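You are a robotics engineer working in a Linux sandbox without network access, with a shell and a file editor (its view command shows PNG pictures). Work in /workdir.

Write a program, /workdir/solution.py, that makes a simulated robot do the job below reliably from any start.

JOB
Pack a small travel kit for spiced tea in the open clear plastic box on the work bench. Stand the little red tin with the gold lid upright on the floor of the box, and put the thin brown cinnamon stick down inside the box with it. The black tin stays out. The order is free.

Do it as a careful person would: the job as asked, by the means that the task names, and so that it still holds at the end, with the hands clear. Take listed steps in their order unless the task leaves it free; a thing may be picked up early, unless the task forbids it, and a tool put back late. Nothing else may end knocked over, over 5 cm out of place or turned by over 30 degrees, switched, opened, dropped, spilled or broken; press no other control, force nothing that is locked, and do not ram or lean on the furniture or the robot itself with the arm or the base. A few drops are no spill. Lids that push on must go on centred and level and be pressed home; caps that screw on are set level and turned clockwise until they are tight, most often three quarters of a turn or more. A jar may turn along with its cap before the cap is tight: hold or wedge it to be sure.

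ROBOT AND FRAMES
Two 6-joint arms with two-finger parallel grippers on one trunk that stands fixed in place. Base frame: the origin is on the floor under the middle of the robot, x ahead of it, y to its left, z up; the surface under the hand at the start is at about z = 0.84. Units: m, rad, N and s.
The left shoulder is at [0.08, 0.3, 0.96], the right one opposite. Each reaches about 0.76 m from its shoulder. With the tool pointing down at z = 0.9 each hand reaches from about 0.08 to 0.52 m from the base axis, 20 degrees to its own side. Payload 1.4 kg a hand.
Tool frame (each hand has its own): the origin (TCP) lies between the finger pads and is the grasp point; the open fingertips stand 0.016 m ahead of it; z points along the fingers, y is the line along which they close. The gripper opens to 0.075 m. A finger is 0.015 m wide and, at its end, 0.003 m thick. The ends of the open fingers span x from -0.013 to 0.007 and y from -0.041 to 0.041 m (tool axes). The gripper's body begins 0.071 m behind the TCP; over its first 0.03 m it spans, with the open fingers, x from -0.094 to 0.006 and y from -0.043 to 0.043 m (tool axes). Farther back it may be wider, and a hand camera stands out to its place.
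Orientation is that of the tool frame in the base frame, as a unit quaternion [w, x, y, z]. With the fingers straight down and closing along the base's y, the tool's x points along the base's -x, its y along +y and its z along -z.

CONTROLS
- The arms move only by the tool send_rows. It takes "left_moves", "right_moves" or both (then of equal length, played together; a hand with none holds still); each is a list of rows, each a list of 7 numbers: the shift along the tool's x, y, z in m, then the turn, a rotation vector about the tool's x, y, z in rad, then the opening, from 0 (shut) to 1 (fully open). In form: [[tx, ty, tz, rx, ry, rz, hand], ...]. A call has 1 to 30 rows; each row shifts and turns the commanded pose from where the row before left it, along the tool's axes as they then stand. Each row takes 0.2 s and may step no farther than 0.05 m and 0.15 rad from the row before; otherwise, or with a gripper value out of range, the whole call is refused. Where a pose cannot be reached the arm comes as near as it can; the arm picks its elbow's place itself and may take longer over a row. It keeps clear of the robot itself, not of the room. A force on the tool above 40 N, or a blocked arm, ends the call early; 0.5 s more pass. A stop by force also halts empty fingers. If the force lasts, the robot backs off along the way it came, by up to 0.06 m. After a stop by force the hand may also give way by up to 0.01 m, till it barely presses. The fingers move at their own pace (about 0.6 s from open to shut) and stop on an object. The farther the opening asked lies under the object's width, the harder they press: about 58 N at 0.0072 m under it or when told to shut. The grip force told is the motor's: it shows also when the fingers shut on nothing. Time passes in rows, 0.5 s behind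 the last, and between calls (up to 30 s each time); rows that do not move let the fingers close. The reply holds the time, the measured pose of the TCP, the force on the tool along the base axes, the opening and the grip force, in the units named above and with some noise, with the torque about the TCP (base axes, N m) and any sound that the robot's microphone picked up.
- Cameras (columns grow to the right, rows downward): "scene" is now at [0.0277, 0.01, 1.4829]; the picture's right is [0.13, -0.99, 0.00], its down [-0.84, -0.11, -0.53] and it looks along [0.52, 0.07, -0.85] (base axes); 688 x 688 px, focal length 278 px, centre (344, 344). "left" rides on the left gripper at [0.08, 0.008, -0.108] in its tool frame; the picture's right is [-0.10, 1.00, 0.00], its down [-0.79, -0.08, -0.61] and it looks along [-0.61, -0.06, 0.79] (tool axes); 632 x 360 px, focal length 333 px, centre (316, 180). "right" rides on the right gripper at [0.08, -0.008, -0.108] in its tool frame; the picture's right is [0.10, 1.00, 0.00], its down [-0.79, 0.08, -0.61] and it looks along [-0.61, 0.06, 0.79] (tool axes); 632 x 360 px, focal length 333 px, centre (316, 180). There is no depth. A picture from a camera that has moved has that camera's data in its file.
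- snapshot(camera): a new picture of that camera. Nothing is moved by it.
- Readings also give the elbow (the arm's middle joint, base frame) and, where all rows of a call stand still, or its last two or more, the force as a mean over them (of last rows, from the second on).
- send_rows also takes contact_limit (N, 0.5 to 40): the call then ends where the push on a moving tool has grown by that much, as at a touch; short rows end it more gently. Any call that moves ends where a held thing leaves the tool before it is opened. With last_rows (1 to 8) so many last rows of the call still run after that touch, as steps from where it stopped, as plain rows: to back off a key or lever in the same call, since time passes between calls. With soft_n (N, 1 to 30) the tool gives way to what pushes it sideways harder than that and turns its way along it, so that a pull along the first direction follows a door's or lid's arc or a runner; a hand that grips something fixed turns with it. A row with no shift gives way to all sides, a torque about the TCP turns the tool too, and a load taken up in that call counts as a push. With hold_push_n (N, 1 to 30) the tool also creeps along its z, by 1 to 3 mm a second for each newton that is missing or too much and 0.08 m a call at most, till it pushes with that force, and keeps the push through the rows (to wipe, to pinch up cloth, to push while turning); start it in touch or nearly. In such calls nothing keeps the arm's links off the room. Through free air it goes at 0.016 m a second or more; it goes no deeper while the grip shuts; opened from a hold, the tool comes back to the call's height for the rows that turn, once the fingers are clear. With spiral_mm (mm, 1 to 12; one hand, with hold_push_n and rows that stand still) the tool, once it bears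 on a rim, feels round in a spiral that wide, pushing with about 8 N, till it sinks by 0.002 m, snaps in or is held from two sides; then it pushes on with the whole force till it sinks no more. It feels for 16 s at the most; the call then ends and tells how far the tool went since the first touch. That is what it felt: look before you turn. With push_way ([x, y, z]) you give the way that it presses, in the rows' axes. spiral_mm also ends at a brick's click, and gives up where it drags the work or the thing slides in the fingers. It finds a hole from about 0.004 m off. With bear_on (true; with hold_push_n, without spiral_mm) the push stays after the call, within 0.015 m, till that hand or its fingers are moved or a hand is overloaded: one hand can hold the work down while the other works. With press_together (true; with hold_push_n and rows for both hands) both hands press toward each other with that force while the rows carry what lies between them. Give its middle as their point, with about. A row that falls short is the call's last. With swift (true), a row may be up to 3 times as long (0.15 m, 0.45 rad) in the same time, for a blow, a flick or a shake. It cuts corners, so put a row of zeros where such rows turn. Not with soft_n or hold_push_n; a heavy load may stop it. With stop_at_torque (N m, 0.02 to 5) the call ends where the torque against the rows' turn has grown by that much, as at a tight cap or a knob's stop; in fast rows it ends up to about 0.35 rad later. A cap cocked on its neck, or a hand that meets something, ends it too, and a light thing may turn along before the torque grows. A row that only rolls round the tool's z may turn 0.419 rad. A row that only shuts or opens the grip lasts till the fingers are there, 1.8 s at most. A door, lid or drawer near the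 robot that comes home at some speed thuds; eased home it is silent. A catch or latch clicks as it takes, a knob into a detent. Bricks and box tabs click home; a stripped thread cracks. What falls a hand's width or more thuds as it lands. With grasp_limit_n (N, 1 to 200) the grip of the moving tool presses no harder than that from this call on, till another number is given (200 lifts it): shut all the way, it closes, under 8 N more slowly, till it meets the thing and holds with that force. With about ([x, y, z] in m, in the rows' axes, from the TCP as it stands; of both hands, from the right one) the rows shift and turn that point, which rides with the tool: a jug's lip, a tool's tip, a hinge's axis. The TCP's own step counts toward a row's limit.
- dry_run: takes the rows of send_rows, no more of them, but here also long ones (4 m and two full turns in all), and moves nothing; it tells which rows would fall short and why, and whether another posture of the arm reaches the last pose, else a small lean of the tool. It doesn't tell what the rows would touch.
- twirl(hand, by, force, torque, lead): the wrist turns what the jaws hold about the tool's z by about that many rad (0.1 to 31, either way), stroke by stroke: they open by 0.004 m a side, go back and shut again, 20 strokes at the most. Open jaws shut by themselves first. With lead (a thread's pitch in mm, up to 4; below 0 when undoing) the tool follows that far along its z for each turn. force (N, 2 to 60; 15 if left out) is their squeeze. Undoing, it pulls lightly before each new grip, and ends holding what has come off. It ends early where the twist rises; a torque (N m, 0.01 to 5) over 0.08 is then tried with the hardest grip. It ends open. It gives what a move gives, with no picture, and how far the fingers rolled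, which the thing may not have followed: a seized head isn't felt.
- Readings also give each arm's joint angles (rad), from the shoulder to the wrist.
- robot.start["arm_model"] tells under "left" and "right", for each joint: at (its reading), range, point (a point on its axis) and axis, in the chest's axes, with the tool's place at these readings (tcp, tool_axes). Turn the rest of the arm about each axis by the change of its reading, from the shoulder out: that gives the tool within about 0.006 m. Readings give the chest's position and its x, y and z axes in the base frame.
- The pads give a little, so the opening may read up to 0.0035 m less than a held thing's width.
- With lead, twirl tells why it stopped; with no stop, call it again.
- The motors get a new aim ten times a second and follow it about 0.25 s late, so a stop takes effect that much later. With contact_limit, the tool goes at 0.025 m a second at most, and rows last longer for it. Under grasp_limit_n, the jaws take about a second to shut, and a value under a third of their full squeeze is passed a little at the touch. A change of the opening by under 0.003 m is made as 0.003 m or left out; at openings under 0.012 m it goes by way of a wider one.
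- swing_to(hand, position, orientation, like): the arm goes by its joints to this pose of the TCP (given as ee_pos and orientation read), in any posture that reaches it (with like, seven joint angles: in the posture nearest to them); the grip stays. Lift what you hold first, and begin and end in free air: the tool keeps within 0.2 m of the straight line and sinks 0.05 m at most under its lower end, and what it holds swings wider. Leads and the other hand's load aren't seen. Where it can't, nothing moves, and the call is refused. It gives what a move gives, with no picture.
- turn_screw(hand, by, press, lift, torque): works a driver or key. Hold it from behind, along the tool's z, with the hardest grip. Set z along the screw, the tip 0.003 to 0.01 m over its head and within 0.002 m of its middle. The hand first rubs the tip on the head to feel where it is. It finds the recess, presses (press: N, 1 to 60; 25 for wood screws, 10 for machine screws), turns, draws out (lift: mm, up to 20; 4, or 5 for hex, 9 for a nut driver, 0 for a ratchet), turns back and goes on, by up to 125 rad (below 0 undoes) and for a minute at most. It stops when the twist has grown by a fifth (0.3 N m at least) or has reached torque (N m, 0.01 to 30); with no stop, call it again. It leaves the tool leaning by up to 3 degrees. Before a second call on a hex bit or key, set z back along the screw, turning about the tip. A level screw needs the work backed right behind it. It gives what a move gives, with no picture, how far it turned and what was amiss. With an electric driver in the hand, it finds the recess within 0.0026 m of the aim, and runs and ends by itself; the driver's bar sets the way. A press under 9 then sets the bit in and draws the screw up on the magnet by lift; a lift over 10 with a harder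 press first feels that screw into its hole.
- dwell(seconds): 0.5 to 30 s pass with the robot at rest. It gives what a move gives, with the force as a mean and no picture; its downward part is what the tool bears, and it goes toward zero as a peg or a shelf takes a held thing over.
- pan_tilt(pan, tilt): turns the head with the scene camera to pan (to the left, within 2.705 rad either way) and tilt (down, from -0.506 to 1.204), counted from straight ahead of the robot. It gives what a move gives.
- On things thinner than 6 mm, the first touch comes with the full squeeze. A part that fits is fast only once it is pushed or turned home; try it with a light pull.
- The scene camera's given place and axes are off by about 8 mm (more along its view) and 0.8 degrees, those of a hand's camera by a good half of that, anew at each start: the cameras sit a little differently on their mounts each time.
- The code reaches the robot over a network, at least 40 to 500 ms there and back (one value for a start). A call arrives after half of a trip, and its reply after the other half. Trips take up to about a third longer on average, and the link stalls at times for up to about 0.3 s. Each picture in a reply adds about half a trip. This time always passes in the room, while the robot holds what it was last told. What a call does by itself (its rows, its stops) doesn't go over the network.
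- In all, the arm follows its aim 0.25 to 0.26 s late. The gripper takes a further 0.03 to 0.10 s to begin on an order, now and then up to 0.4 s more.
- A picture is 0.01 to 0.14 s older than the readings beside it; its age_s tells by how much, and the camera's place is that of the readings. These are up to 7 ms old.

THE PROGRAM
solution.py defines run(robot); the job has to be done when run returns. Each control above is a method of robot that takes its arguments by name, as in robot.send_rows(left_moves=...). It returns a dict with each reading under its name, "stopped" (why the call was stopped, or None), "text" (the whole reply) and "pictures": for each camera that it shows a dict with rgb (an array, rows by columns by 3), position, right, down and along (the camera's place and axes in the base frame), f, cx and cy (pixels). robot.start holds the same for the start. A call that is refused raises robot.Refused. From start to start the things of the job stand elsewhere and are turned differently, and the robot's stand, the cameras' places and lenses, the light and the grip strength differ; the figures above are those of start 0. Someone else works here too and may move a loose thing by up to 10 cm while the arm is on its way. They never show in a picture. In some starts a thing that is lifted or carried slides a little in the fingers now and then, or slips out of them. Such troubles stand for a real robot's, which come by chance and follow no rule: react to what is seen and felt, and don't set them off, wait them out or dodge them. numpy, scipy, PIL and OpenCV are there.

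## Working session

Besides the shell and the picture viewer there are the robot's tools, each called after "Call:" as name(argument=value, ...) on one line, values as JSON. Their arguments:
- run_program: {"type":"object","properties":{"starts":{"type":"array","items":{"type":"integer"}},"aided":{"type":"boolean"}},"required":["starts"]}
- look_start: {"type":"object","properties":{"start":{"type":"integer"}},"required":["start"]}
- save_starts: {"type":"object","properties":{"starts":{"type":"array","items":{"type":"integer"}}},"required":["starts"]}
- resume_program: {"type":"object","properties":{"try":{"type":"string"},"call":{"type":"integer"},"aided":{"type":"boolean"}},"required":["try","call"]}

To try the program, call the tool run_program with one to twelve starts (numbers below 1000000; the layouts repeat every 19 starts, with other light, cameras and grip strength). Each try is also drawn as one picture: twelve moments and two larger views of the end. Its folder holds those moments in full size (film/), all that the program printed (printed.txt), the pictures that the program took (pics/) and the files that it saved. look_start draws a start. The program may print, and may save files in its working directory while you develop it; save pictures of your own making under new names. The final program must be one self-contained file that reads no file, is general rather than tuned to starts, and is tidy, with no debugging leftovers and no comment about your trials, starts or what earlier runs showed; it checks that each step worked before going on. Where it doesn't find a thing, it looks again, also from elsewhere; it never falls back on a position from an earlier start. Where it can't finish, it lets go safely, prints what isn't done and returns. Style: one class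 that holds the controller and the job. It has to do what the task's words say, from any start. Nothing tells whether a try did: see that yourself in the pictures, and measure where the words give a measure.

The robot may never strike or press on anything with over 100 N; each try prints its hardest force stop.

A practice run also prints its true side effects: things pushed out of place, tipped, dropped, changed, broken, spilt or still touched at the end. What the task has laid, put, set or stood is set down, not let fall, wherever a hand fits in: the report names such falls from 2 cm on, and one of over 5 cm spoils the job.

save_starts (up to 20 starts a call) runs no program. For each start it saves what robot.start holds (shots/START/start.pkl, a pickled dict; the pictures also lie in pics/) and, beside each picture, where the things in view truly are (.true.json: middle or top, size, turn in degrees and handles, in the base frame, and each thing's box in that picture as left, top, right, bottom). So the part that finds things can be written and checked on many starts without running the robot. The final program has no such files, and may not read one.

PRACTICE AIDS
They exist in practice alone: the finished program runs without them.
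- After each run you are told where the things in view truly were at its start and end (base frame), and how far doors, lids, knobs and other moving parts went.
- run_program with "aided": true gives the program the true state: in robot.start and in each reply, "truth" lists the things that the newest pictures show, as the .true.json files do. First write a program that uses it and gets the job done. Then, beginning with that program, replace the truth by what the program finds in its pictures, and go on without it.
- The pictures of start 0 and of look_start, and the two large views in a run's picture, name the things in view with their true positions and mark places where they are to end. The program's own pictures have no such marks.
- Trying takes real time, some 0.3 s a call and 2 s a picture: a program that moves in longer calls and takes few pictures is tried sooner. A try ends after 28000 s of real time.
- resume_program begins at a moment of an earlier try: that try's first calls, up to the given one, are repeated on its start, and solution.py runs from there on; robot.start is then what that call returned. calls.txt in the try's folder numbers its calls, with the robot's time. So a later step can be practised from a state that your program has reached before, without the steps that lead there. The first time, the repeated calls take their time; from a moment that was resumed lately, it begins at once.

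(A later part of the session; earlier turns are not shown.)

View /workdir/v/m1.png

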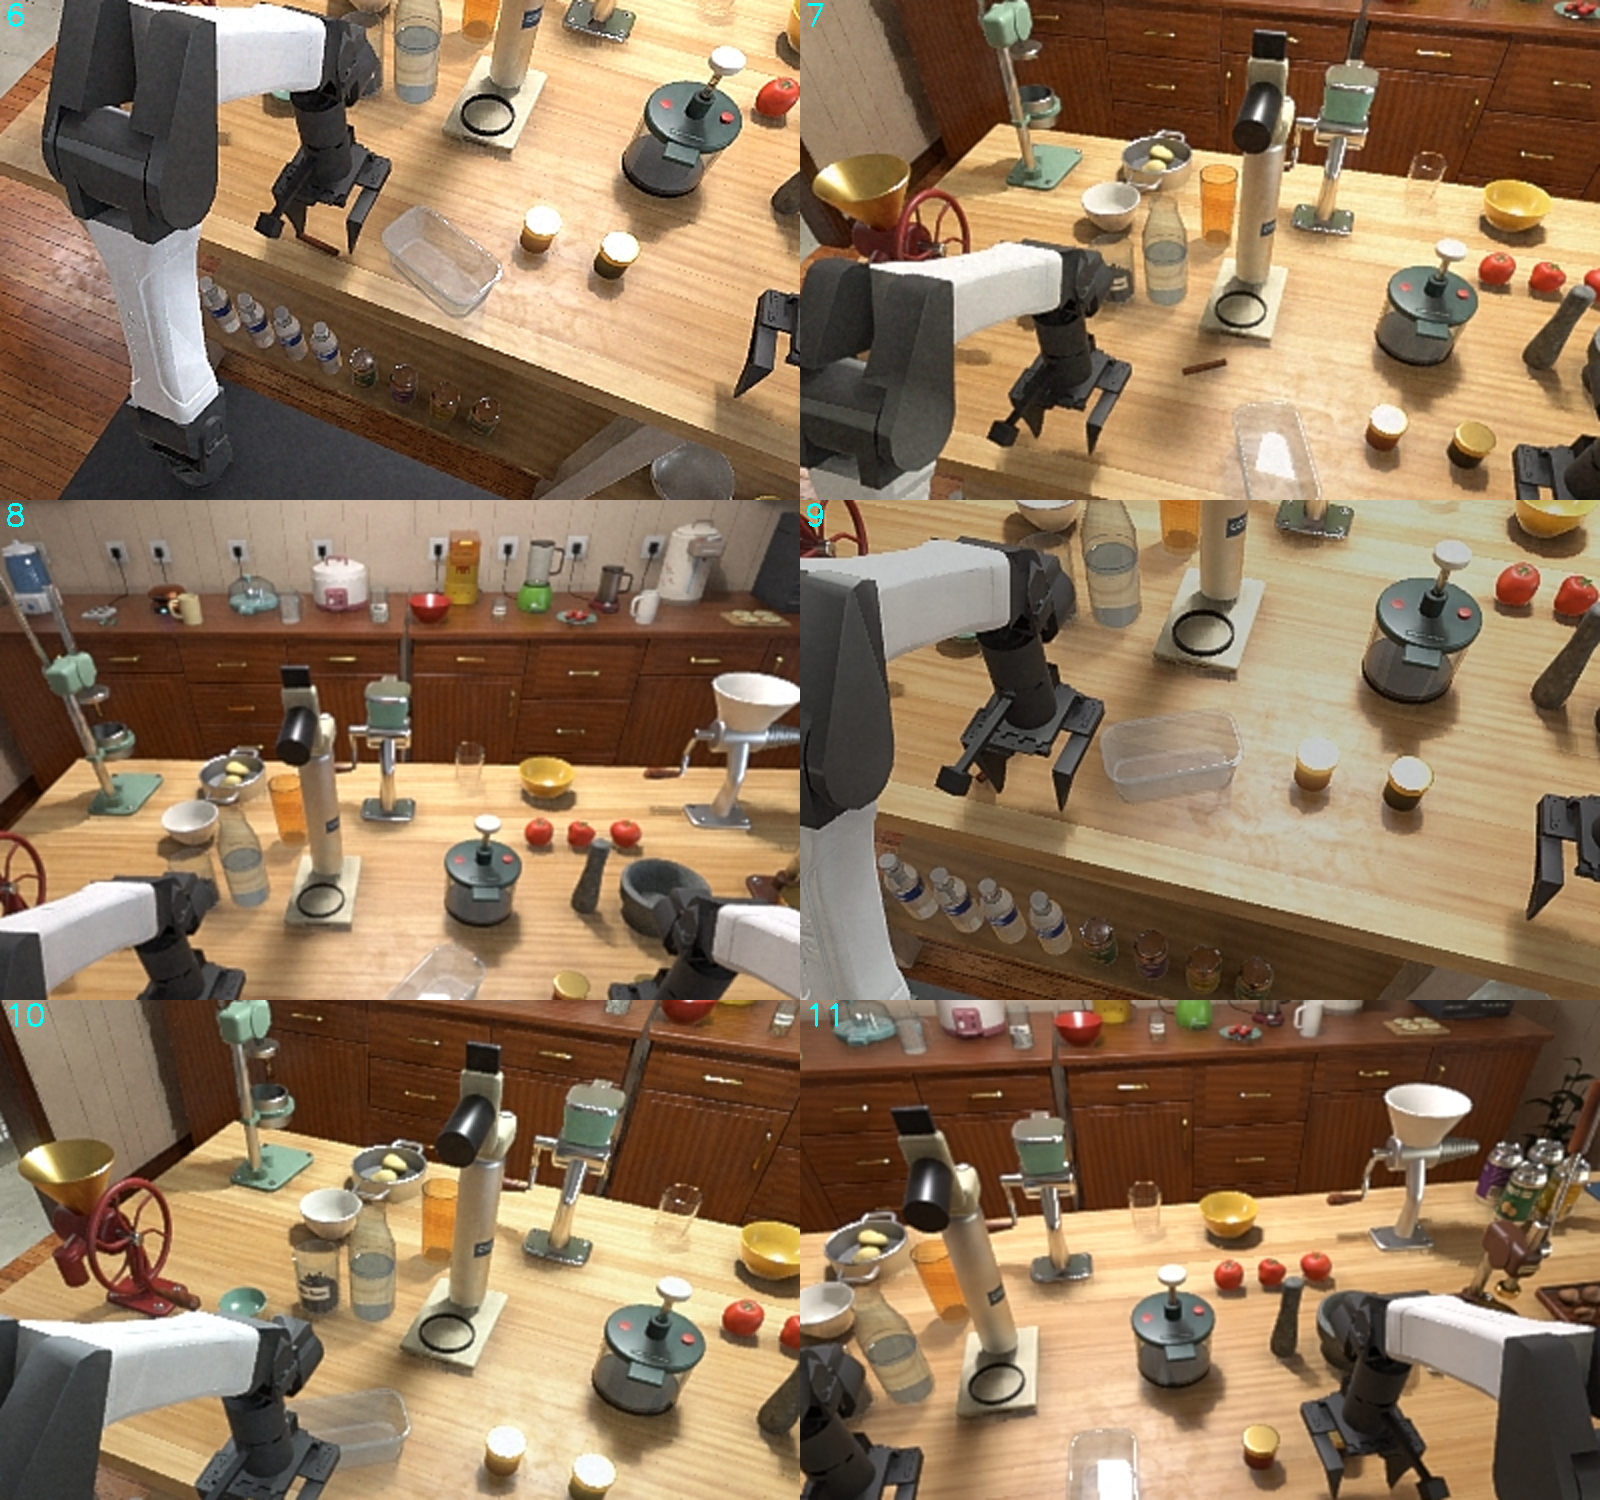

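View /workdir/v/m2.png

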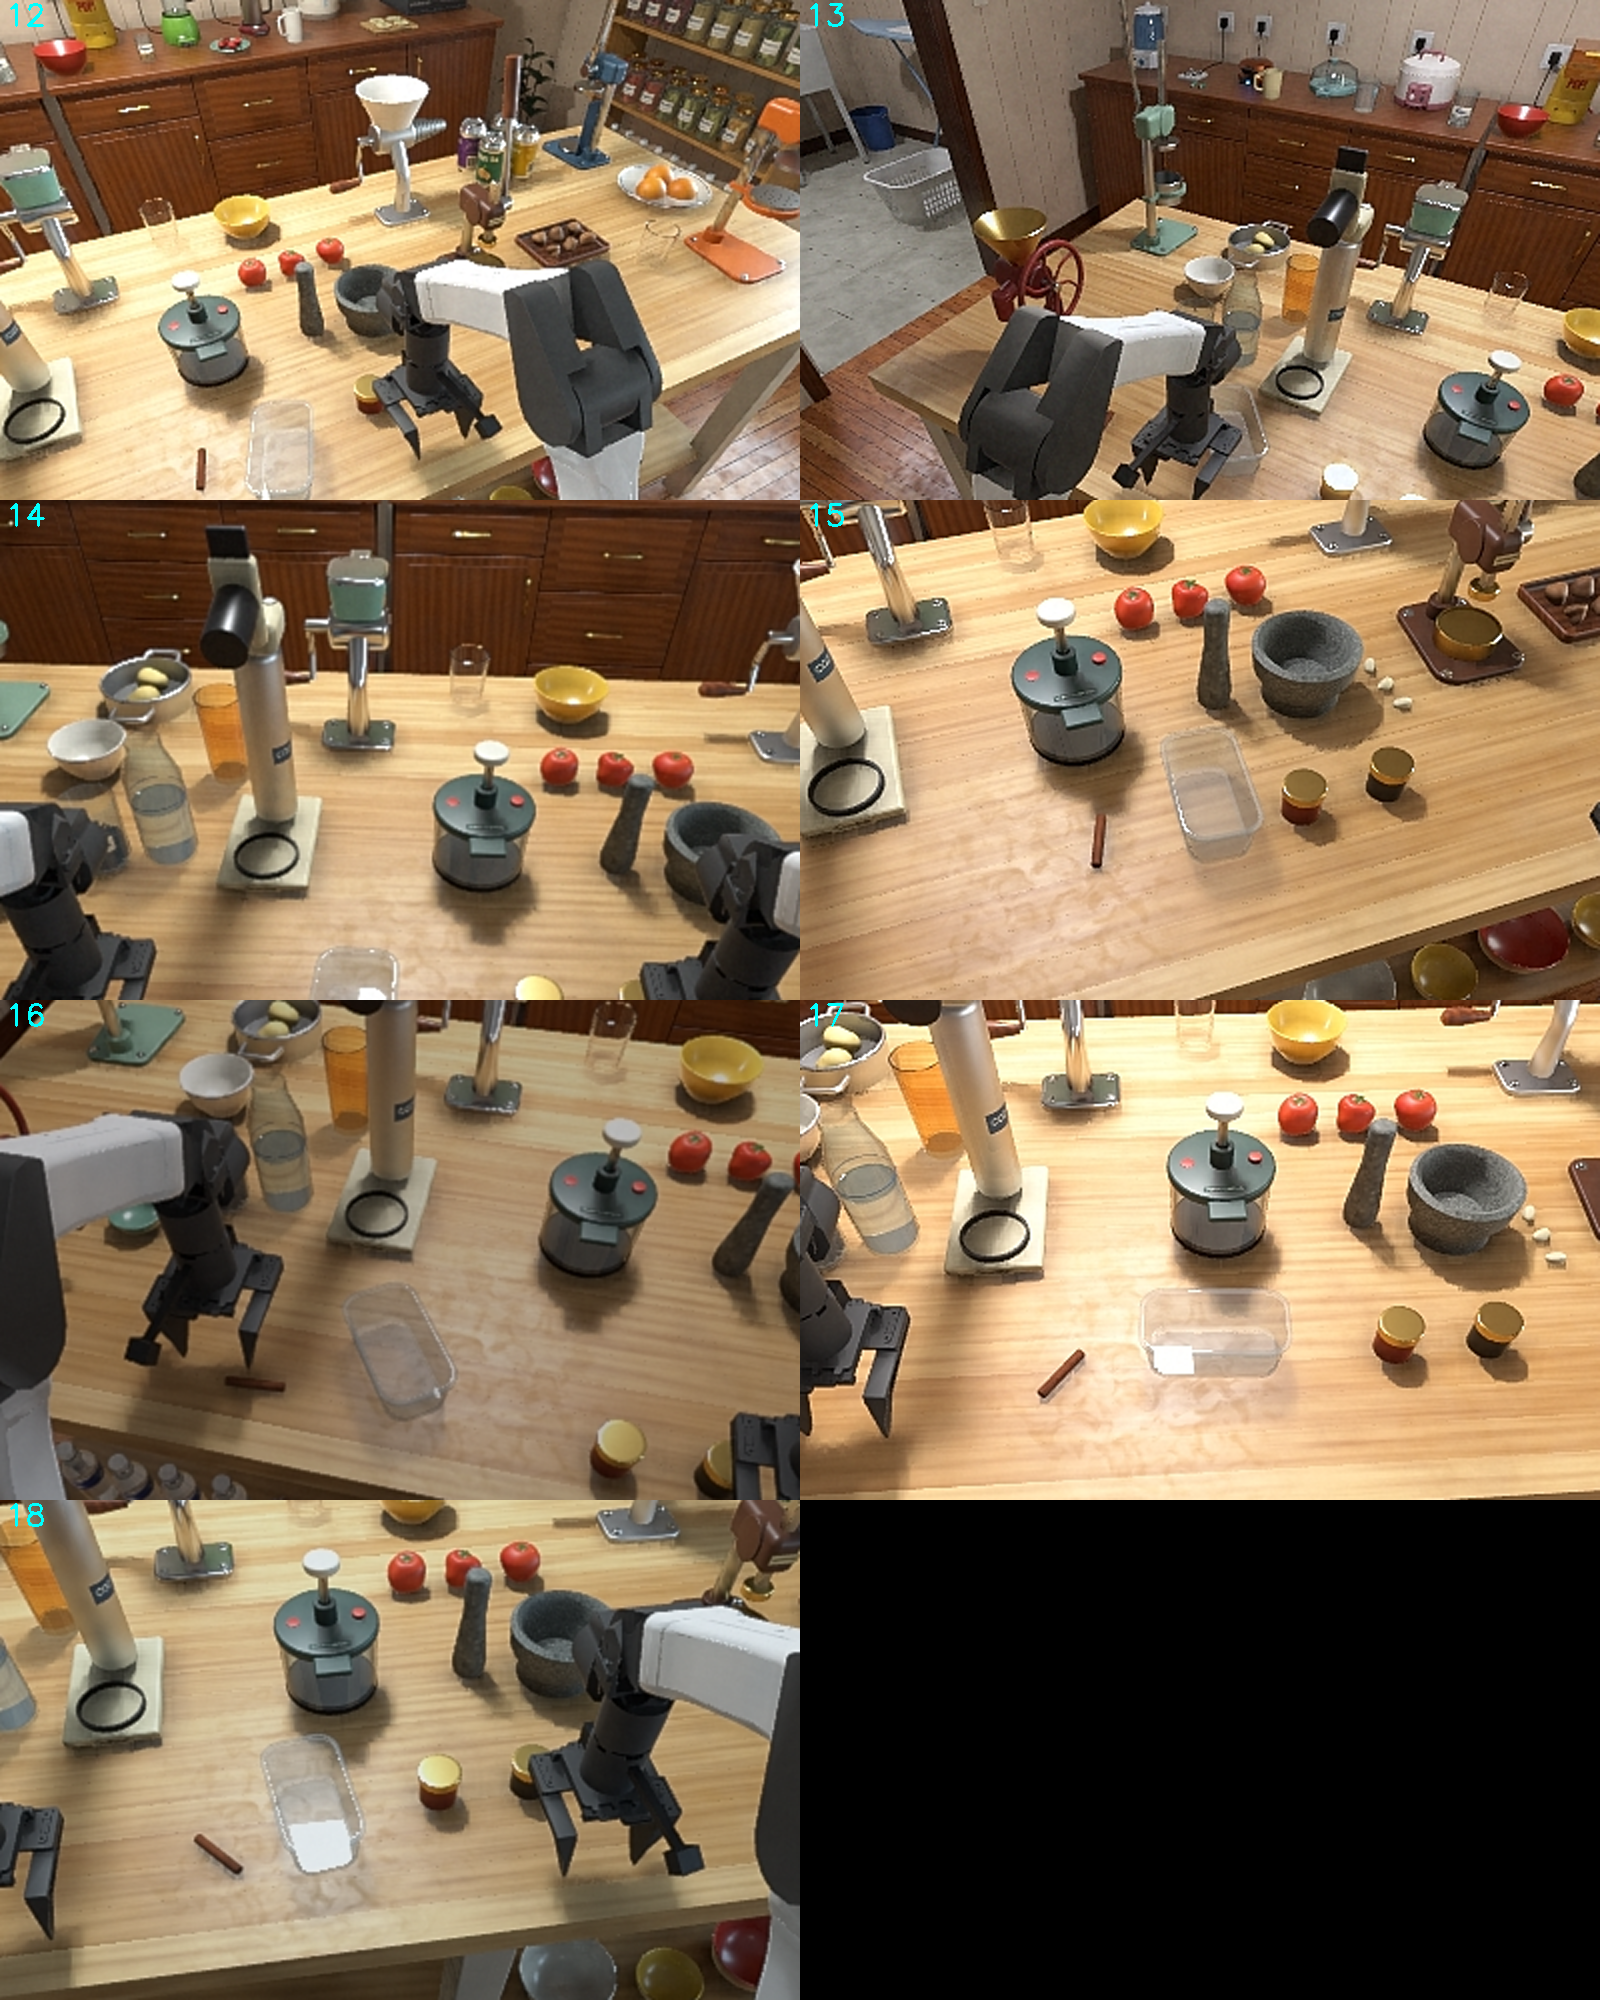

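```bash
cd /workdir; cat > kin.py <<'E'
import numpy as np
from scipy.spatial.transform import Rotation as Rot
def rv(v): return Rot.from_rotvec(v).as_matrix()
def q2R(q): return Rot.from_quat([q[1],q[2],q[3],q[0]]).as_matrix()
def R2q(R):
    x,y,z,w=Rot.from_matrix(R).as_quat(); return [float(w),float(x),float(y),float(z)]
DOWN=np.diag([-1.,1,-1])
def tool(yaw,tilt=0,side=0):
    return rv([0,0,yaw])@rv([0,-tilt,0])@rv([side,0,0])@DOWN
def unit(v): return v/np.linalg.norm(v)
class Arm:
    def __init__(s,start,hand):
        m=start['arm_model'][hand]; k=[0,1,3,4,5,6]
        C=np.array(start['chest axes']).T; c=np.array(start['chest position'])
        s.at=np.array(m['at'])[k]; s.rng=np.array(m['range'])[k]
        s.pt=np.array(m['point'])[k]@C.T+c; s.ax=np.array(m['axis'])[k]@C.T
        s.ax/=np.linalg.norm(s.ax,axis=1)[:,None]
        s.tcp=C@m['tcp']+c; s.R=Rot.from_matrix(C@np.array(m['tool_axes']).T).as_matrix()
    def fk(s,q,full=False):
        R=np.eye(3);t=np.zeros(3);P=[];A=[]
        for i in range(6):
            p=R@s.pt[i]+t;a=R@s.ax[i];P.append(p);A.append(a)
            r=rv(a*(q[i]-s.at[i]));R=r@R;t=r@(t-p)+p
        if full: return R@s.tcp+t,R@s.R,np.array(P),np.array(A)
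        return R@s.tcp+t,R@s.R
    def ik(s,p,R,q0=None):
        q=s.at.copy() if q0 is None else np.array(q0,float)
        for it in range(60):
            a,B,P,A=s.fk(q,True)
            e=np.r_[p-a,0.2*Rot.from_matrix(R@B.T).as_rotvec()]
            if np.linalg.norm(e)<1e-5: break
            J=np.vstack([np.cross(A,a-P).T,0.2*A.T])
            d=J.T@np.linalg.solve(J@J.T+1e-4*np.eye(6),e)
            q=np.clip(q+d*min(1,0.4/np.abs(d).max()),s.rng[:,0],s.rng[:,1])
        return q,np.linalg.norm(e)
E
cat > t1.py <<'E'
import pickle
from kin import *
np.set_printoptions(precision=3,suppress=True)
d=pickle.load(open('shots/0/start.pkl','rb'))
A=Arm(d,'left')
for s in (2,4,15):
    e=pickle.load(open(f'shots/{s}/start.pkl','rb'))
    B=Arm(d,'right'); q=np.array(e['right_joint angles'])[[0,1,3,4,5,6]]
    print(B.fk(q)[0],e['right_ee_pos'],q, e['right_orientation'])
for z in (0.855,0.95,1.0):
  for yaw in (0,45,90):
    for tilt in (0,10,20,30,40):
        ok=[]
        for r in np.arange(0.15,0.75,0.01):
            q,e=A.ik(np.array([0.06+r,0.3,z]),rv([0,-np.radians(tilt),0])@tool(np.radians(yaw)))
            if e<1e-3: ok.append(r); ql=q
        print(z,yaw,tilt,round(min(ok),2),round(max(ok),2),ql)
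E
python3 t1.py
cat > solution.py <<'E'
import sys,pickle
sys.path.insert(0,'/workdir')
from kin import *
np.set_printoptions(precision=4,suppress=True)
def run(robot):
    def show(t,r,h='left'):
        print(t,r['time_s'],r[h+'_ee_pos'],r[h+'_orientation'],r[h+'_force'],r[h+'_gripper_width'],r['stopped'],list(r.get('pictures',{})))
    show('start',robot.start)
    r=robot.send_rows(left_moves=[[0,0,-0.03,0,0,0,1]]*4,right_moves=[[0,0,-0.03,0,0,0,1]]*4);show('up',r)
    print(r['text']); print(r.keys())
    for i in range(3):
        r=robot.send_rows(left_moves=[[0,0,0,0,0,0,1]]);show('still',r)
    for i in range(5):
        r=robot.send_rows(left_moves=[[0,0.002,0,0,0,0,1]]);show('y+2',r)
    for i in range(5):
        r=robot.send_rows(left_moves=[[0,-0.002,0,0,0,0,1]]);show('y-2',r)
    for i in range(5):
        r=robot.send_rows(left_moves=[[0,0,0.002,0,0,0,1]]);show('z+2',r)
    for i in range(5):
        r=robot.send_rows(left_moves=[[0,0,-0.002,0,0,0,1]]);show('z-2',r)
    print(robot.dry_run(left_moves=[[-0.3,0,0,0,0,0,1]])['text'])
    r=robot.swing_to(hand='left',position=[0.3,0.1,1.05],orientation=R2q(tool(0)));show('swing',r);print(r['text'])
    r=robot.swing_to(hand='right',position=[0.3,-0.08,1.10],orientation=R2q(tool(np.pi/2,1.2)));show('swing',r,'right')
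    r=robot.snapshot(camera='right');print(r['text'],r.keys())
    r=robot.send_rows(left_moves=[[0,0,0,0,0,0.157,1]]*10);show('turn',r)
    r=robot.snapshot(camera='right')
    r=robot.send_rows(left_moves=[[0,0,0,0,0,0,0]]);show('shut',r)
    r=robot.snapshot(camera='right')
    r=robot.snapshot(camera='left')
    r=robot.snapshot(camera='scene')
E
```

```text
[ 0.307 -0.3    0.884] [0.307, -0.3003, 0.8839] [-0.005  0.14   2.065  0.93   1.564 -0.005] [0.002, -0.001, 1.0, 0.003]
[ 0.276 -0.583  0.886] [0.276, -0.5831, 0.8862] [-0.826  0.466  1.621  1.04   1.576 -0.822] [0.003, 0.002, 1.0, -0.006]
[ 0.225 -0.613  0.881] [0.2248, -0.613, 0.8814] [-0.979  0.454  1.663  1.025  1.58  -0.977] [-0.004, 0.001, 1.0, -0.003]
0.855 0 0 0.15 0.47 [-0.     1.182  0.488  1.471  1.571 -0.   ]
0.855 0 10 0.15 0.51 [-0.     1.155  0.525  1.287  1.571 -0.   ]
0.855 0 20 0.15 0.56 [-0.     1.305  0.24   1.245  1.571 -0.   ]
0.855 0 30 0.15 0.6 [-0.     1.224  0.446  0.948  1.571  0.   ]
0.855 0 40 0.15 0.64 [-0.     1.216  0.533  0.695  1.571  0.   ]
0.855 45 0 0.15 0.48 [-0.061  1.155  0.541  1.445  1.571  0.725]
0.855 45 10 0.15 0.52 [-0.06   1.131  0.581  1.255  1.56   0.727]
0.855 45 20 0.15 0.57 [-0.057  1.248  0.371  1.174  1.551  0.732]
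0.855 45 30 0.15 0.61 [-0.056  1.208  0.504  0.907  1.543  0.737]
0.855 45 40 0.15 0.65 [-0.055  1.224  0.55   0.671  1.535  0.743]
0.855 90 0 0.15 0.51 [-0.086  1.153  0.545  1.443  1.571  1.485]
0.855 90 10 0.15 0.56 [-0.083  1.313  0.24   1.412  1.556  1.49 ]
0.855 90 20 0.15 0.6 [-0.081  1.246  0.419  1.129  1.543  1.495]
0.855 90 30 0.15 0.64 [-0.079  1.246  0.489  0.884  1.531  1.502]
0.855 90 40 0.15 0.68 [-0.077  1.316  0.445  0.684  1.521  1.512]
0.95 0 0 0.15 0.41 [-0.     0.779  0.863  1.5    1.571 -0.   ]
0.95 0 10 0.15 0.47 [-0.     0.926  0.579  1.462  1.571 -0.   ]
0.95 0 20 0.15 0.52 [-0.     1.014  0.426  1.353  1.571 -0.   ]
0.95 0 30 0.15 0.57 [-0.     1.131  0.24   1.245  1.571 -0.   ]
0.95 0 40 0.15 0.61 [-0.     1.025  0.523  0.895  1.571  0.   ]
0.95 45 0 0.15 0.42 [-0.069  0.767  0.883  1.492  1.571  0.716]
0.95 45 10 0.15 0.48 [-0.065  0.903  0.632  1.432  1.56   0.722]
0.95 45 20 0.15 0.53 [-0.062  0.973  0.523  1.297  1.55   0.727]
0.95 45 30 0.15 0.58 [-0.059  1.059  0.41   1.15   1.541  0.734]
0.95 45 40 0.15 0.62 [-0.058  1.014  0.578  0.853  1.533  0.741]
0.95 90 0 0.15 0.45 [-0.098  0.767  0.883  1.491  1.571  1.473]
0.95 90 10 0.15 0.52 [-0.09   1.007  0.458  1.503  1.555  1.483]
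0.95 90 20 0.15 0.57 [-0.086  1.14   0.24   1.412  1.541  1.491]
0.95 90 30 0.15 0.61 [-0.084  1.045  0.502  1.073  1.529  1.499]
0.95 90 40 0.15 0.66 [-0.08   1.228  0.24   0.973  1.52   1.511]
1.0 0 0 0.15 0.35 [-0.     0.5    1.117  1.525  1.571 -0.   ]
1.0 0 10 0.15 0.43 [-0.     0.723  0.738  1.506  1.571 -0.   ]
1.0 0 20 0.15 0.49 [-0.     0.881  0.465  1.447  1.571 -0.   ]
1.0 0 30 0.15 0.54 [-0.     0.941  0.397  1.28   1.571 -0.   ]
1.0 0 40 0.15 0.59 [-0.     1.002  0.356  1.085  1.571  0.   ]
1.0 45 0 0.15 0.36 [-0.08   0.492  1.129  1.521  1.571  0.706]
1.0 45 10 0.15 0.44 [-0.071  0.706  0.777  1.485  1.559  0.716]
1.0 45 20 0.15 0.5 [-0.066  0.842  0.558  1.394  1.548  0.724]
1.0 45 30 0.15 0.55 [-0.063  0.892  0.519  1.207  1.539  0.731]
1.0 45 40 0.15 0.6 [-0.06   0.954  0.485  1.005  1.532  0.739]
1.0 90 0 0.15 0.39 [-0.113  0.493  1.128  1.521  1.571  1.458]
1.0 90 10 0.15 0.48 [-0.097  0.771  0.686  1.511  1.554  1.475]
1.0 90 20 0.15 0.54 [-0.091  0.938  0.422  1.434  1.54   1.485]
1.0 90 30 0.15 0.59 [-0.087  1.021  0.336  1.262  1.527  1.496]
1.0 90 40 0.15 0.63 [-0.084  0.958  0.562  0.925  1.517  1.506]
```

Call:
run_program(starts=[0], aided=true)

```text
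start 0: the program crashed; ended at 30 s after 26 calls; force stops 0; side effects: none; picture: runs/002_start0/film.png
truly, at the start (base frame, m): rooibos tea caddy middle [0.59, 0.011, 0.861], turned 90.0 degrees; food box middle [0.588, 0.211, 0.87], turned -52.0 degrees; lid middle [0.59, -0.099, 0.88], turned 90.0 degrees; black tea caddy middle [0.59, -0.099, 0.861], turned 90.0 degrees; lid middle [0.59, 0.011, 0.88], turned 90.0 degrees; coffee mill crank middle [0.63, 0.598, 0.996], turned to -0.0 degrees (shut 0.0, open 360.0); granite mortar middle [0.78, -0.4, 0.878], turned -90.0 degrees; coffee bean jar middle [0.78, 0.4, 0.89], turned -90.0 degrees; pestle middle [0.8, -0.285, 0.912], turned 90.0 degrees; soda flask middle [0.8, 0.315, 0.93], turned -90.0 degrees
truly, at the end (base frame, m): rooibos tea caddy middle [0.59, 0.011, 0.861], turned 90.0 degrees; cinnamon stick middle [0.45, 0.368, 0.846], turned -60.0 degrees; food box middle [0.588, 0.211, 0.87], turned -52.0 degrees; lid middle [0.59, -0.099, 0.88], turned 90.0 degrees; black tea caddy middle [0.59, -0.099, 0.861], turned 90.0 degrees; lid middle [0.59, 0.011, 0.88], turned 90.0 degrees; coffee mill crank middle [0.63, 0.598, 0.996], turned to -0.0 degrees (shut 0.0, open 360.0); soda flask middle [0.8, 0.315, 0.93], turned -90.0 degrees; coffee bean jar middle [0.78, 0.4, 0.89], turned -90.0 degrees; granite mortar middle [0.78, -0.4, 0.878], turned -90.0 degrees; pestle middle [0.8, -0.285, 0.912], turned 90.0 degrees
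truly, parts that move: coffee mill crank turns from 0 (shut) to 360 (open) degrees: -0 at the start, -0 to -0 on the way, -0 at the end
 None []
y+2 8.5 [0.398, 0.3054, 1.0054] [0.005, 0.0, 1.0, -0.002] [-2.6, -1.4, -1.1] 0.075 None []
y+2 9.7 [0.3971, 0.308, 1.0059] [0.004, -0.001, 1.0, -0.002] [-3.0, -1.6, -1.3] 0.075 None []
y+2 11.1 [0.3969, 0.3096, 1.0062] [0.004, -0.001, 1.0, -0.003] [-4.6, -1.5, -2.7] 0.075 None []
y-2 12.2 [0.3971, 0.3091, 1.0062] [0.004, 0.0, 1.0, -0.003] [-3.2, -0.5, -1.5] 0.075 None []
y-2 13.4 [0.3971, 0.3083, 1.0063] [0.004, 0.001, 1.0, -0.003] [-2.4, 0.5, -0.4] 0.075 None []
y-2 14.5 [0.3972, 0.3075, 1.0061] [0.004, 0.001, 1.0, -0.003] [-1.7, 1.6, -0.3] 0.075 None []
y-2 15.7 [0.3973, 0.3051, 1.0063] [0.004, 0.002, 1.0, -0.003] [-2.4, 0.6, -0.9] 0.075 None []
y-2 16.9 [0.3973, 0.3029, 1.0062] [0.004, 0.001, 1.0, -0.003] [-0.5, 1.5, -0.5] 0.075 None []
z+2 18.0 [0.3979, 0.303, 1.0059] [0.006, 0.001, 1.0, -0.003] [1.6, 1.2, 1.7] 0.075 None []
z+2 19.1 [0.3974, 0.3028, 1.0024] [0.003, 0.001, 1.0, -0.003] [1.8, 1.4, 1.7] 0.075 None []
z+2 20.3 [0.3975, 0.3026, 1.0007] [0.003, 0.001, 1.0, -0.003] [3.1, 0.7, 1.2] 0.075 None []
z+2 21.4 [0.3978, 0.3028, 0.9987] [0.002, 0.001, 1.0, -0.003] [3.0, 1.2, 1.2] 0.075 None []
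z+2 22.6 [0.3976, 0.3025, 0.9964] [0.001, 0.001, 1.0, -0.003] [3.1, -0.4, 2.7] 0.075 None []
z-2 23.8 [0.3972, 0.3025, 0.9964] [0.001, 0.001, 1.0, -0.003] [-0.6, 0.0, -1.0] 0.075 None []
z-2 25.1 [0.3965, 0.3025, 0.9971] [-0.001, 0.001, 1.0, -0.003] [-2.4, 0.0, -2.8] 0.075 None []
z-2 26.2 [0.3971, 0.3027, 1.0001] [0.002, 0.001, 1.0, -0.003] [-4.1, -0.2, -2.4] 0.075 None []
z-2 27.4 [0.397, 0.3028, 1.0014] [0.002, 0.001, 1.0, -0.003] [-3.1, 0.9, -2.2] 0.075 None []
z-2 28.5 [0.3972, 0.3025, 1.0044] [0.003, 0.001, 1.0, -0.003] [-4.4, 0.9, -3.4] 0.075 None []
left hand would fall short: row 1 (row 1: joint 4 at its end (1 is at the shoulder); short by 0.288 m and 0.0 rad; no clear posture reaches the last pose from here)
Traceback (most recent call last):
  File "solution.py", line 22, in run
    r=robot.swing_to(hand='left',position=[0.3,0.1,1.05],orientation=R2q(tool(0)));show('swing',r);print(r['text'])
Refused: it found no way there; nothing moved
```

```bash
cd /workdir; head -30 runs/002_start0/printed.txt; ls runs/002_start0 runs/002_start0/pics; cat > t2.py <<'E'
import pickle
from kin import *
np.set_printoptions(precision=4,suppress=True)
for s in (0,4):
  d=pickle.load(open(f'shots/{s}/start.pkl','rb'))
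  for h in ('left','right'):
    A=Arm(d,h)
    p,R,P,X=A.fk(np.array([0,0,np.pi/2,0,np.pi/2,0]),True)
    print(h,p,'\n',R,'\n',np.c_[P,X])
E
python3 t2.py
```

```text
start 0.0 [0.3981, 0.3011, 0.8852] [0.003, 0.0, 1.0, -0.003] [-0.3, 1.1, -0.1] 0.075 None ['scene', 'right', 'left']
up 1.6 [0.3971, 0.3014, 1.0046] [0.003, 0.0, 1.0, -0.002] [-3.4, 0.6, -3.0] 0.075 None []
time_s: 1.6
left_ee_pos: [0.3971, 0.3014, 1.0046]
left_orientation: [0.003, 0.0, 1.0, -0.002]
left_force: [-3.4, 0.6, -3.0]
left_moment: [-0.03, -0.09, 0.01]
left_gripper_width: 0.075
left_finger_force: 0.1
left_joint angles: [-0.007, 0.435, 0.0, 1.194, 1.506, 1.566, -0.007]
left_elbow: [0.1911, 0.3011, 1.199]
right_ee_pos: [0.3963, -0.3028, 1.0034]
right_orientation: [0.003, 0.001, 1.0, -0.004]
right_force: [-6.1, 0.3, -4.1]
right_moment: [-0.05, -0.07, 0.0]
right_gripper_width: 0.075
right_finger_force: 0.0
right_joint angles: [-0.003, 0.431, 0.0, 1.203, 1.501, 1.578, -0.003]
right_elbow: [0.1901, -0.301, 1.1998]
left joints allow a turn about the tool's z of: [2.094, -2.094]
right joints allow a turn about the tool's z of: [2.094, -2.094]
chest position: [0.0, -0.0001, 0.9599]
chest axes: [[1.0, 0.0, 0.0], [0.0, 1.0, 0.0], [0.0, 0.0, 1.0]]
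head pan, tilt: [0.134, 1.014]
dict_keys(['stopped', 'text', 'time_s', 'left_ee_pos', 'left_orientation', 'left_force', 'left_moment', 'left_gripper_width', 'left_finger_force', 'left_joint angles', 'left_elbow', 'right_ee_pos', 'right_orientation', 'right_force', 'right_moment', 'right_gripper_width', 'right_finger_force', 'right_joint angles', 'right_elbow', "left joints allow a turn about the tool's z of", "right joints allow a turn about the tool's z of", 'chest position', 'chest axes', 'head pan, tilt', 'truth', 'pictures'])
still 2.7 [0.3973, 0.3016, 1.0046] [0.003, 0.0, 1.0, -0.002] [-3.0, -0.6, -2.3] 0.075 None []
still 3.8 [0.3973, 0.3016, 1.0046] [0.004, 0.0, 1.0, -0.002] [-3.9, -1.0, -2.5] 0.075 None []
still 5.0 [0.3974, 0.3016, 1.0046] [0.004, 0.0, 1.0, -0.002] [-2.9, 0.5, -2.4] 0.075 None []
y+2 6.2 [0.3975, 0.3026, 1.0052] [0.005, -0.002, 1.0, -0.003] [0.9, 0.1, 0.1] 0.075 None []
y+2 7.4 [0.3975, 0.3036, 1.0055] [0.005, -0.001, 1.0, -0.003] [-6.3, -0.9, -3.4] 0.075 None []
runs/002_start0:
calls.txt
film
film.png
pics
printed.txt
solution.py

runs/002_start0/pics:
000_left.json
000_left.png
000_right.json
000_right.png
000_scene.json
000_scene.png
left [0.5653 0.2999 1.2399] 
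 [[ 0.0001  0.      1.    ]
 [ 0.0001  1.     -0.    ]
 [-1.      0.0001  0.0001]] 
 [[ 0.06    0.2999  0.919   0.      0.     -1.    ]
 [ 0.08    0.2999  0.9599  0.      1.      0.    ]
 [ 0.08    0.2999  1.2239  0.      1.     -0.    ]
 [ 0.325   0.2999  1.2839  0.      1.     -0.    ]
 [ 0.399   0.2999  1.3234 -0.0001  0.      1.    ]
 [ 0.4343  0.2999  1.2839 -1.      0.     -0.0001]]
right [ 0.5653 -0.3001  1.2399] 
 [[ 0.0001  0.0001  1.    ]
 [-0.      1.     -0.0001]
 [-1.     -0.      0.0001]] 
 [[ 0.06   -0.3001  0.919   0.      0.      1.    ]
 [ 0.08   -0.3001  0.9599 -0.      1.      0.    ]
 [ 0.08   -0.3001  1.2239 -0.      1.     -0.    ]
 [ 0.325  -0.3     1.2839 -0.      1.      0.    ]
 [ 0.399  -0.3001  1.3234  0.0001  0.     -1.    ]
 [ 0.4343 -0.3001  1.2839  1.     -0.0001  0.0001]]
left [0.5654 0.3    1.2401] 
 [[-0.0001  0.      1.    ]
 [-0.      1.     -0.    ]
 [-1.     -0.     -0.0001]] 
 [[ 0.0601  0.3     0.9192  0.      0.     -1.    ]
 [ 0.0801  0.3     0.9601 -0.      1.      0.    ]
 [ 0.0801  0.3     1.2241 -0.      1.     -0.    ]
 [ 0.3251  0.3     1.2841 -0.      1.     -0.    ]
 [ 0.3991  0.3     1.3235  0.0002  0.      1.    ]
 [ 0.4344  0.3     1.2841 -1.      0.      0.0001]]
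right [ 0.5654 -0.3     1.2402] 
 [[ 0.  0.  1.]
 [ 0.  1. -0.]
 [-1.  0.  0.]] 
 [[ 0.0601 -0.3     0.9192  0.      0.      1.    ]
 [ 0.0801 -0.3     0.9601 -0.      1.      0.    ]
 [ 0.0801 -0.3     1.2241 -0.      1.      0.    ]
 [ 0.325  -0.3     1.2841 -0.      1.      0.    ]
 [ 0.3991 -0.3     1.3237  0.     -0.0001 -1.    ]
 [ 0.4343 -0.3     1.2842  1.     -0.      0.    ]]
```

```bash
cd /workdir; cat > kin.py <<'E'
import numpy as np
from scipy.spatial.transform import Rotation as Rot
def rv(v): return Rot.from_rotvec(v).as_matrix()
def lg(R): return Rot.from_matrix(R).as_rotvec()
def q2R(q): return Rot.from_quat([q[1],q[2],q[3],q[0]]).as_matrix()
def R2q(R):
    x,y,z,w=Rot.from_matrix(R).as_quat(); return [float(w),float(x),float(y),float(z)]
DOWN=np.diag([-1.,1,-1])
def tool(yaw,tilt=0,side=0):
    return rv([0,0,yaw])@rv([0,-tilt,0])@rv([side,0,0])@DOWN
def unit(v): return v/np.linalg.norm(v)
class Arm:
    def __init__(s,start,hand):
        m=start['arm_model'][hand]; k=[0,1,3,4,5,6]
        C=np.array(start['chest axes']).T; c=np.array(start['chest position'])
        s.at=np.array(m['at'])[k]; s.rng=np.array(m['range'])[k]
        s.pt=np.array(m['point'])[k]@C.T+c; s.ax=np.array(m['axis'])[k]@C.T
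        s.ax/=np.linalg.norm(s.ax,axis=1)[:,None]
        s.tcp=C@m['tcp']+c; s.R=Rot.from_matrix(C@np.array(m['tool_axes']).T).as_matrix()
        p,R,P,A=s.fk(np.array([0,0,np.pi/2,0,np.pi/2,0]),True)
        s.P=P; s.sg=np.sign(A[0][2])
        s.W=np.array([P[4][0],P[5][1],P[5][2]]); s.Wt=R.T@(s.W-p)
        s.l1=P[2][2]-P[1][2]; s.f=(P[3]-P[2])[[0,2]]; s.l2=np.hypot(*s.f); s.l3=s.W[0]-P[3][0]
    def fk(s,q,full=False):
        R=np.eye(3);t=np.zeros(3);P=[];A=[]
        for i in range(6):
            p=R@s.pt[i]+t;a=R@s.ax[i];P.append(p);A.append(a)
            r=rv(a*(q[i]-s.at[i]));R=r@R;t=r@(t-p)+p
        if full: return R@s.tcp+t,R@s.R,np.array(P),np.array(A)
        return R@s.tcp+t,R@s.R
    def ik(s,p,R):
        """returns q, margin (rad to the nearest joint end; <0 unreachable)"""
        W=p+R@s.Wt; d=W-s.P[0]
        az=np.arctan2(d[1],d[0]); u=np.array([np.cos(az),np.sin(az),0]); n=np.array([-u[1],u[0],0])
        z=R[:,2]; pitch=np.arctan2(-z[2],z@u)
        if pitch<-np.pi/2: pitch+=2*np.pi
        yaw=np.arcsin(np.clip(z@n,-1,1))
        x0=-(np.sin(pitch)*u+np.cos(pitch)*np.array([0,0,1.])); y0=np.cross(z,x0)
        roll=np.arctan2(R[:,0]@y0,R[:,0]@x0)
        r=d@u-(s.P[1][0]-s.P[0][0])-s.l3*np.cos(pitch); h=W[2]-s.P[1][2]+s.l3*np.sin(pitch)
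        D=np.hypot(r,h); c=(D*D-s.l1**2-s.l2**2)/(2*s.l1*s.l2)
        bend=np.arccos(np.clip(c,-1,1))
        q2=np.arctan2(r,h)-np.arctan2(s.l2*np.sin(bend),s.l1+s.l2*np.cos(bend))
        q3=bend+np.arctan2(s.f[1],s.f[0])
        q4=pitch-q2-(q3-np.pi/2)
        q=np.array([s.sg*az,q2,q3,q4,np.pi/2-s.sg*yaw,s.sg*roll])
        m=min((q-s.rng[:,0]).min(),(s.rng[:,1]-q).min(),bend-0.25 if c<1 else -0.25-(c-1)*5)
        return q,m
class Ctl:
    def __init__(s,robot):
        s.robot=robot; s.r=robot.start
        s.arm={h:Arm(robot.start,h) for h in('left','right')}
        s.cmd={h:s.pose(h) for h in s.arm}; s.open={h:1.0 for h in s.arm}
    def pose(s,h): return np.array(s.r[h+'_ee_pos']),q2R(s.r[h+'_orientation'])
    def q(s,h): return np.array(s.r[h+'_joint angles'])[[0,1,3,4,5,6]]
    def rows(s,h,p,R,step=0.04,turn=0.14):
        p0,R0=s.cmd[h]; w=lg(R0.T@R)
        n=max(1,int(np.ceil(max(np.linalg.norm(p-p0)/step,np.linalg.norm(w)/turn))))
        out=[];Ri=R0
        for i in range(n):
            out.append([*map(float,Ri.T@(p-p0)/n),*map(float,w/n),s.open[h]]); Ri=Ri@rv(w/n)
        return out
    def line(s,h,p,R=None,step=0.04,**kw):
        p=np.array(p,float); R=s.cmd[h][1] if R is None else R
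        rows=s.rows(h,p,R,step)
        for i in range(0,len(rows),30):
            s.r=s.robot.send_rows(**{h+'_moves':rows[i:i+30]},**kw)
            if s.r['stopped']:
                s.cmd[h]=s.pose(h); return False
        s.cmd[h]=(p,R); return True
    def swing(s,h,p,R):
        p=np.array(p,float); q,m=s.arm[h].ik(p,R)
        assert m>0,(h,p,q,m)
        s.r=s.robot.swing_to(hand=h,position=list(map(float,p)),orientation=R2q(R),like=list(map(float,np.insert(q,2,0))))
        s.cmd[h]=(p,R)
    def grip(s,h,o,**kw):
        s.open[h]=float(o); s.r=s.robot.send_rows(**{h+'_moves':[[0,0,0,0,0,0,float(o)]]},**kw)
    def snap(s,c):
        s.r=s.robot.snapshot(camera=c); return s.r['pictures'][c]
    def show(s,t,h):
        p,R=s.pose(h); r=s.r
        print(t,r['time_s'],p,'err',np.round((p-s.cmd[h][0])*1e3,1),np.round(np.degrees(lg(R@s.cmd[h][1].T)),1),'F',r[h+'_force'],r[h+'_gripper_width'],r[h+'_finger_force'],r['stopped'])
E
cat > t2.py <<'E'
import pickle
from kin import *
np.set_printoptions(precision=4,suppress=True)
d=pickle.load(open(f'shots/4/start.pkl','rb'))
for h in ('left','right'):
    A=Arm(d,h)
    for i in range(3):
        q=A.at+np.random.uniform(-.4,.4,6); p,R=A.fk(q); print(A.ik(p,R)[0]-q)
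L=Arm(d,'left');R=Arm(d,'right')
print(L.ik(np.array([0.3,0.1,1.0]),tool(0)),L.ik(np.array([0.3,0.1,1.0]),tool(-1.57)),R.ik(np.array([0.3,-0.08,1.05]),tool(np.pi/2,1.2)))
print(L.ik(np.array([0.2,0.5,1.0]),tool(1.0)),L.ik(np.array([0.3,0.03,1.28]),tool(-np.pi/2,np.pi/2)))
E
python3 t2.py
cat > solution.py <<'E'
import sys,pickle
sys.path.insert(0,'/workdir')
from kin import *
np.set_printoptions(precision=4,suppress=True)
def run(robot):
    c=Ctl(robot)
    for h in c.arm: c.line(h,c.cmd[h][0]+[0,0,0.1])
    c.swing('left',[0.3,0.1,1.0],tool(0)); c.show('sw','left'); print(c.r['text'])
    c.swing('right',[0.3,-0.06,1.05],tool(np.pi/2,1.25)); c.show('sw','right')
    c.snap('right')
    c.line('left',[0.3,0.1,1.0],tool(-np.pi/2)); c.show('ln','left')
    c.snap('right')
    c.grip('left',0); c.show('shut','left')
    c.snap('right')
    c.snap('left')
    c.snap('scene')
    c.grip('left',0.5); c.show('half','left')
    c.snap('left')
    c.grip('left',1); c.show('open','left')
    c.snap('left')
E
```

```text
[-0.0001 -0.0003  0.0003  0.     -0.0001 -0.0001]
[-0.0001 -0.0003  0.0003  0.0001 -0.0001 -0.0001]
[-0.0001 -0.0003  0.0003  0.0001 -0.     -0.0001]
[ 0.0001  0.0002 -0.0002 -0.      0.      0.0001]
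[ 0.0001  0.0002 -0.0003  0.0001  0.0001  0.0001]
[ 0.0001  0.0001 -0.0002  0.0001  0.0001  0.0001]
(array([0.6137, 0.2936, 1.4082, 1.4398, 1.5708, 0.6137]), np.float64(0.09610756403319165)) (array([ 0.7936,  0.2733,  1.4345,  1.4338,  1.5708, -0.7764]), np.float64(0.10208962646460074)) (array([ 0.3253, -0.2525,  2.0923,  0.6137,  0.4883, -0.8212]), np.float64(0.45334655373844246))
(array([-0.9666,  0.0616,  1.6832,  1.3968,  1.5708,  0.0334]), np.float64(0.1390659400803036)) (array([ 0.408 , -0.2335,  1.6064,  0.1979,  0.408 , -0.    ]), np.float64(0.37306014161628376))
```

Call:
run_program(starts=[0], aided=true)

```text
start 0: the program ran to its end; ended at 19 s after 15 calls; force stops 0; side effects: none; picture: runs/003_start0/film.png
truly, at the start (base frame, m): rooibos tea caddy middle [0.59, 0.011, 0.861], turned 90.0 degrees; food box middle [0.588, 0.211, 0.87], turned -52.0 degrees; lid middle [0.59, -0.099, 0.88], turned 90.0 degrees; black tea caddy middle [0.59, -0.099, 0.861], turned 90.0 degrees; lid middle [0.59, 0.011, 0.88], turned 90.0 degrees; coffee mill crank middle [0.63, 0.598, 0.996], turned to -0.0 degrees (shut 0.0, open 360.0); granite mortar middle [0.78, -0.4, 0.878], turned -90.0 degrees; coffee bean jar middle [0.78, 0.4, 0.89], turned -90.0 degrees; pestle middle [0.8, -0.285, 0.912], turned 90.0 degrees; soda flask middle [0.8, 0.315, 0.93], turned -90.0 degrees
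truly, at the end (base frame, m): rooibos tea caddy middle [0.59, 0.011, 0.861], turned 90.0 degrees; cinnamon stick middle [0.45, 0.368, 0.846], turned -60.0 degrees; lid middle [0.59, -0.099, 0.88], turned 90.0 degrees; black tea caddy middle [0.59, -0.099, 0.861], turned 90.0 degrees
truly, parts that move: coffee mill crank turns from 0 (shut) to 360 (open) degrees: -0 at the start, -0 to -0 on the way, -0 at the end
sw 4.4 [0.3026 0.0985 0.9982] err [ 2.6 -1.5 -1.8] [-0.3  0.2  0. ] F [4.4, -3.4, 2.6] 0.075 0.0 None
time_s: 4.4
left_ee_pos: [0.3026, 0.0985, 0.9982]
left_orientation: [-0.002, 0.0, 1.0, -0.003]
left_force: [4.4, -3.4, 2.6]
left_moment: [-0.08, -0.05, -0.08]
left_gripper_width: 0.075
left_finger_force: 0.0
left_joint angles: [0.609, 0.305, 0.0, 1.4, 1.436, 1.564, 0.609]
left_elbow: [0.141, 0.2429, 1.2119]
right_ee_pos: [0.397, -0.3035, 0.9788]
right_orientation: [-0.003, 0.001, 1.0, -0.004]
right_force: [0.7, -0.7, -1.5]
right_moment: [-0.01, -0.02, 0.02]
right_gripper_width: 0.075
right_finger_force: 0.0
right_joint angles: [-0.005, 0.433, 0.0, 1.302, 1.412, 1.578, -0.003]
right_elbow: [0.1911, -0.3009, 1.2001]
chest position: [0.0, -0.0001, 0.9599]
chest axes: [[1.0, 0.0, 0.0], [0.0, 1.0, 0.0], [0.0, 0.0, 1.0]]
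head pan, tilt: [0.134, 1.014]
sw 6.2 [ 0.3025 -0.0606  1.0488] err [ 2.5 -0.6 -1.2] [-0.6  0.6 -0.5] F [6.4, -0.5, 2.5] 0.075 0.0 None
ln 10.3 [0.3009 0.1    0.9989] err [ 0.9  0.  -1.1] [0.3 0.3 0.5] F [3.4, -5.0, 2.6] 0.075 0.1 None
shut 12.5 [0.3005 0.0999 0.9986] err [ 0.5 -0.1 -1.4] [-0.   0.2  0.3] F [2.3, -2.6, 1.3] 0.0 44.6 None
half 16.3 [0.2996 0.1007 0.9983] err [-0.4  0.7 -1.7] [0.2 0.4 0.3] F [-0.6, 0.8, -1.5] 0.0379 0.0 None
open 18.5 [0.3    0.1002 0.9984] err [ 0.   0.2 -1.6] [0.1 0.2 0.3] F [0.4, -1.8, 1.3] 0.075 0.0 None
```

```bash
cd /workdir; ls runs/003_start0/pics; cat > mo.py <<'E'
import sys,cv2,numpy as np,glob,os
# mo.py out cols scale files...
out,cols,sc=sys.argv[1],int(sys.argv[2]),float(sys.argv[3])
ims=[]
for f in sys.argv[4:]:
    im=cv2.imread(f)
    if im.shape[0]>400 and 'scene' in f and im.shape[1]==688: im=im[140:500,28:660]
    im=cv2.resize(im,None,fx=sc,fy=sc,interpolation=cv2.INTER_AREA if sc<1 else cv2.INTER_CUBIC)
    cv2.putText(im,'/'.join(f.replace('pics/','').split('/')[-2:]),(3,14),0,0.5,(255,255,0),1);ims.append(im)
H=max(i.shape[0] for i in ims);W=max(i.shape[1] for i in ims)
ims=[cv2.copyMakeBorder(i,0,H-i.shape[0],0,W-i.shape[1],0) for i in ims]
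while len(ims)%cols: ims.append(np.zeros_like(ims[0]))
cv2.imwrite(out,np.vstack([np.hstack(ims[i:i+cols]) for i in range(0,len(ims),cols)]))
E
python3 mo.py v/a.png 2 1.2 $(ls runs/003_start0/pics/*.png | tail -7 | grep -v scene)
```

```text
000_left.json
000_left.png
000_right.json
000_right.png
000_scene.json
000_scene.png
006_right.json
006_right.png
008_right.json
008_right.png
011_right.json
011_right.png
012_left.json
012_left.png
013_scene.json
013_scene.png
015_left.json
015_left.png
017_left.json
017_left.png
```

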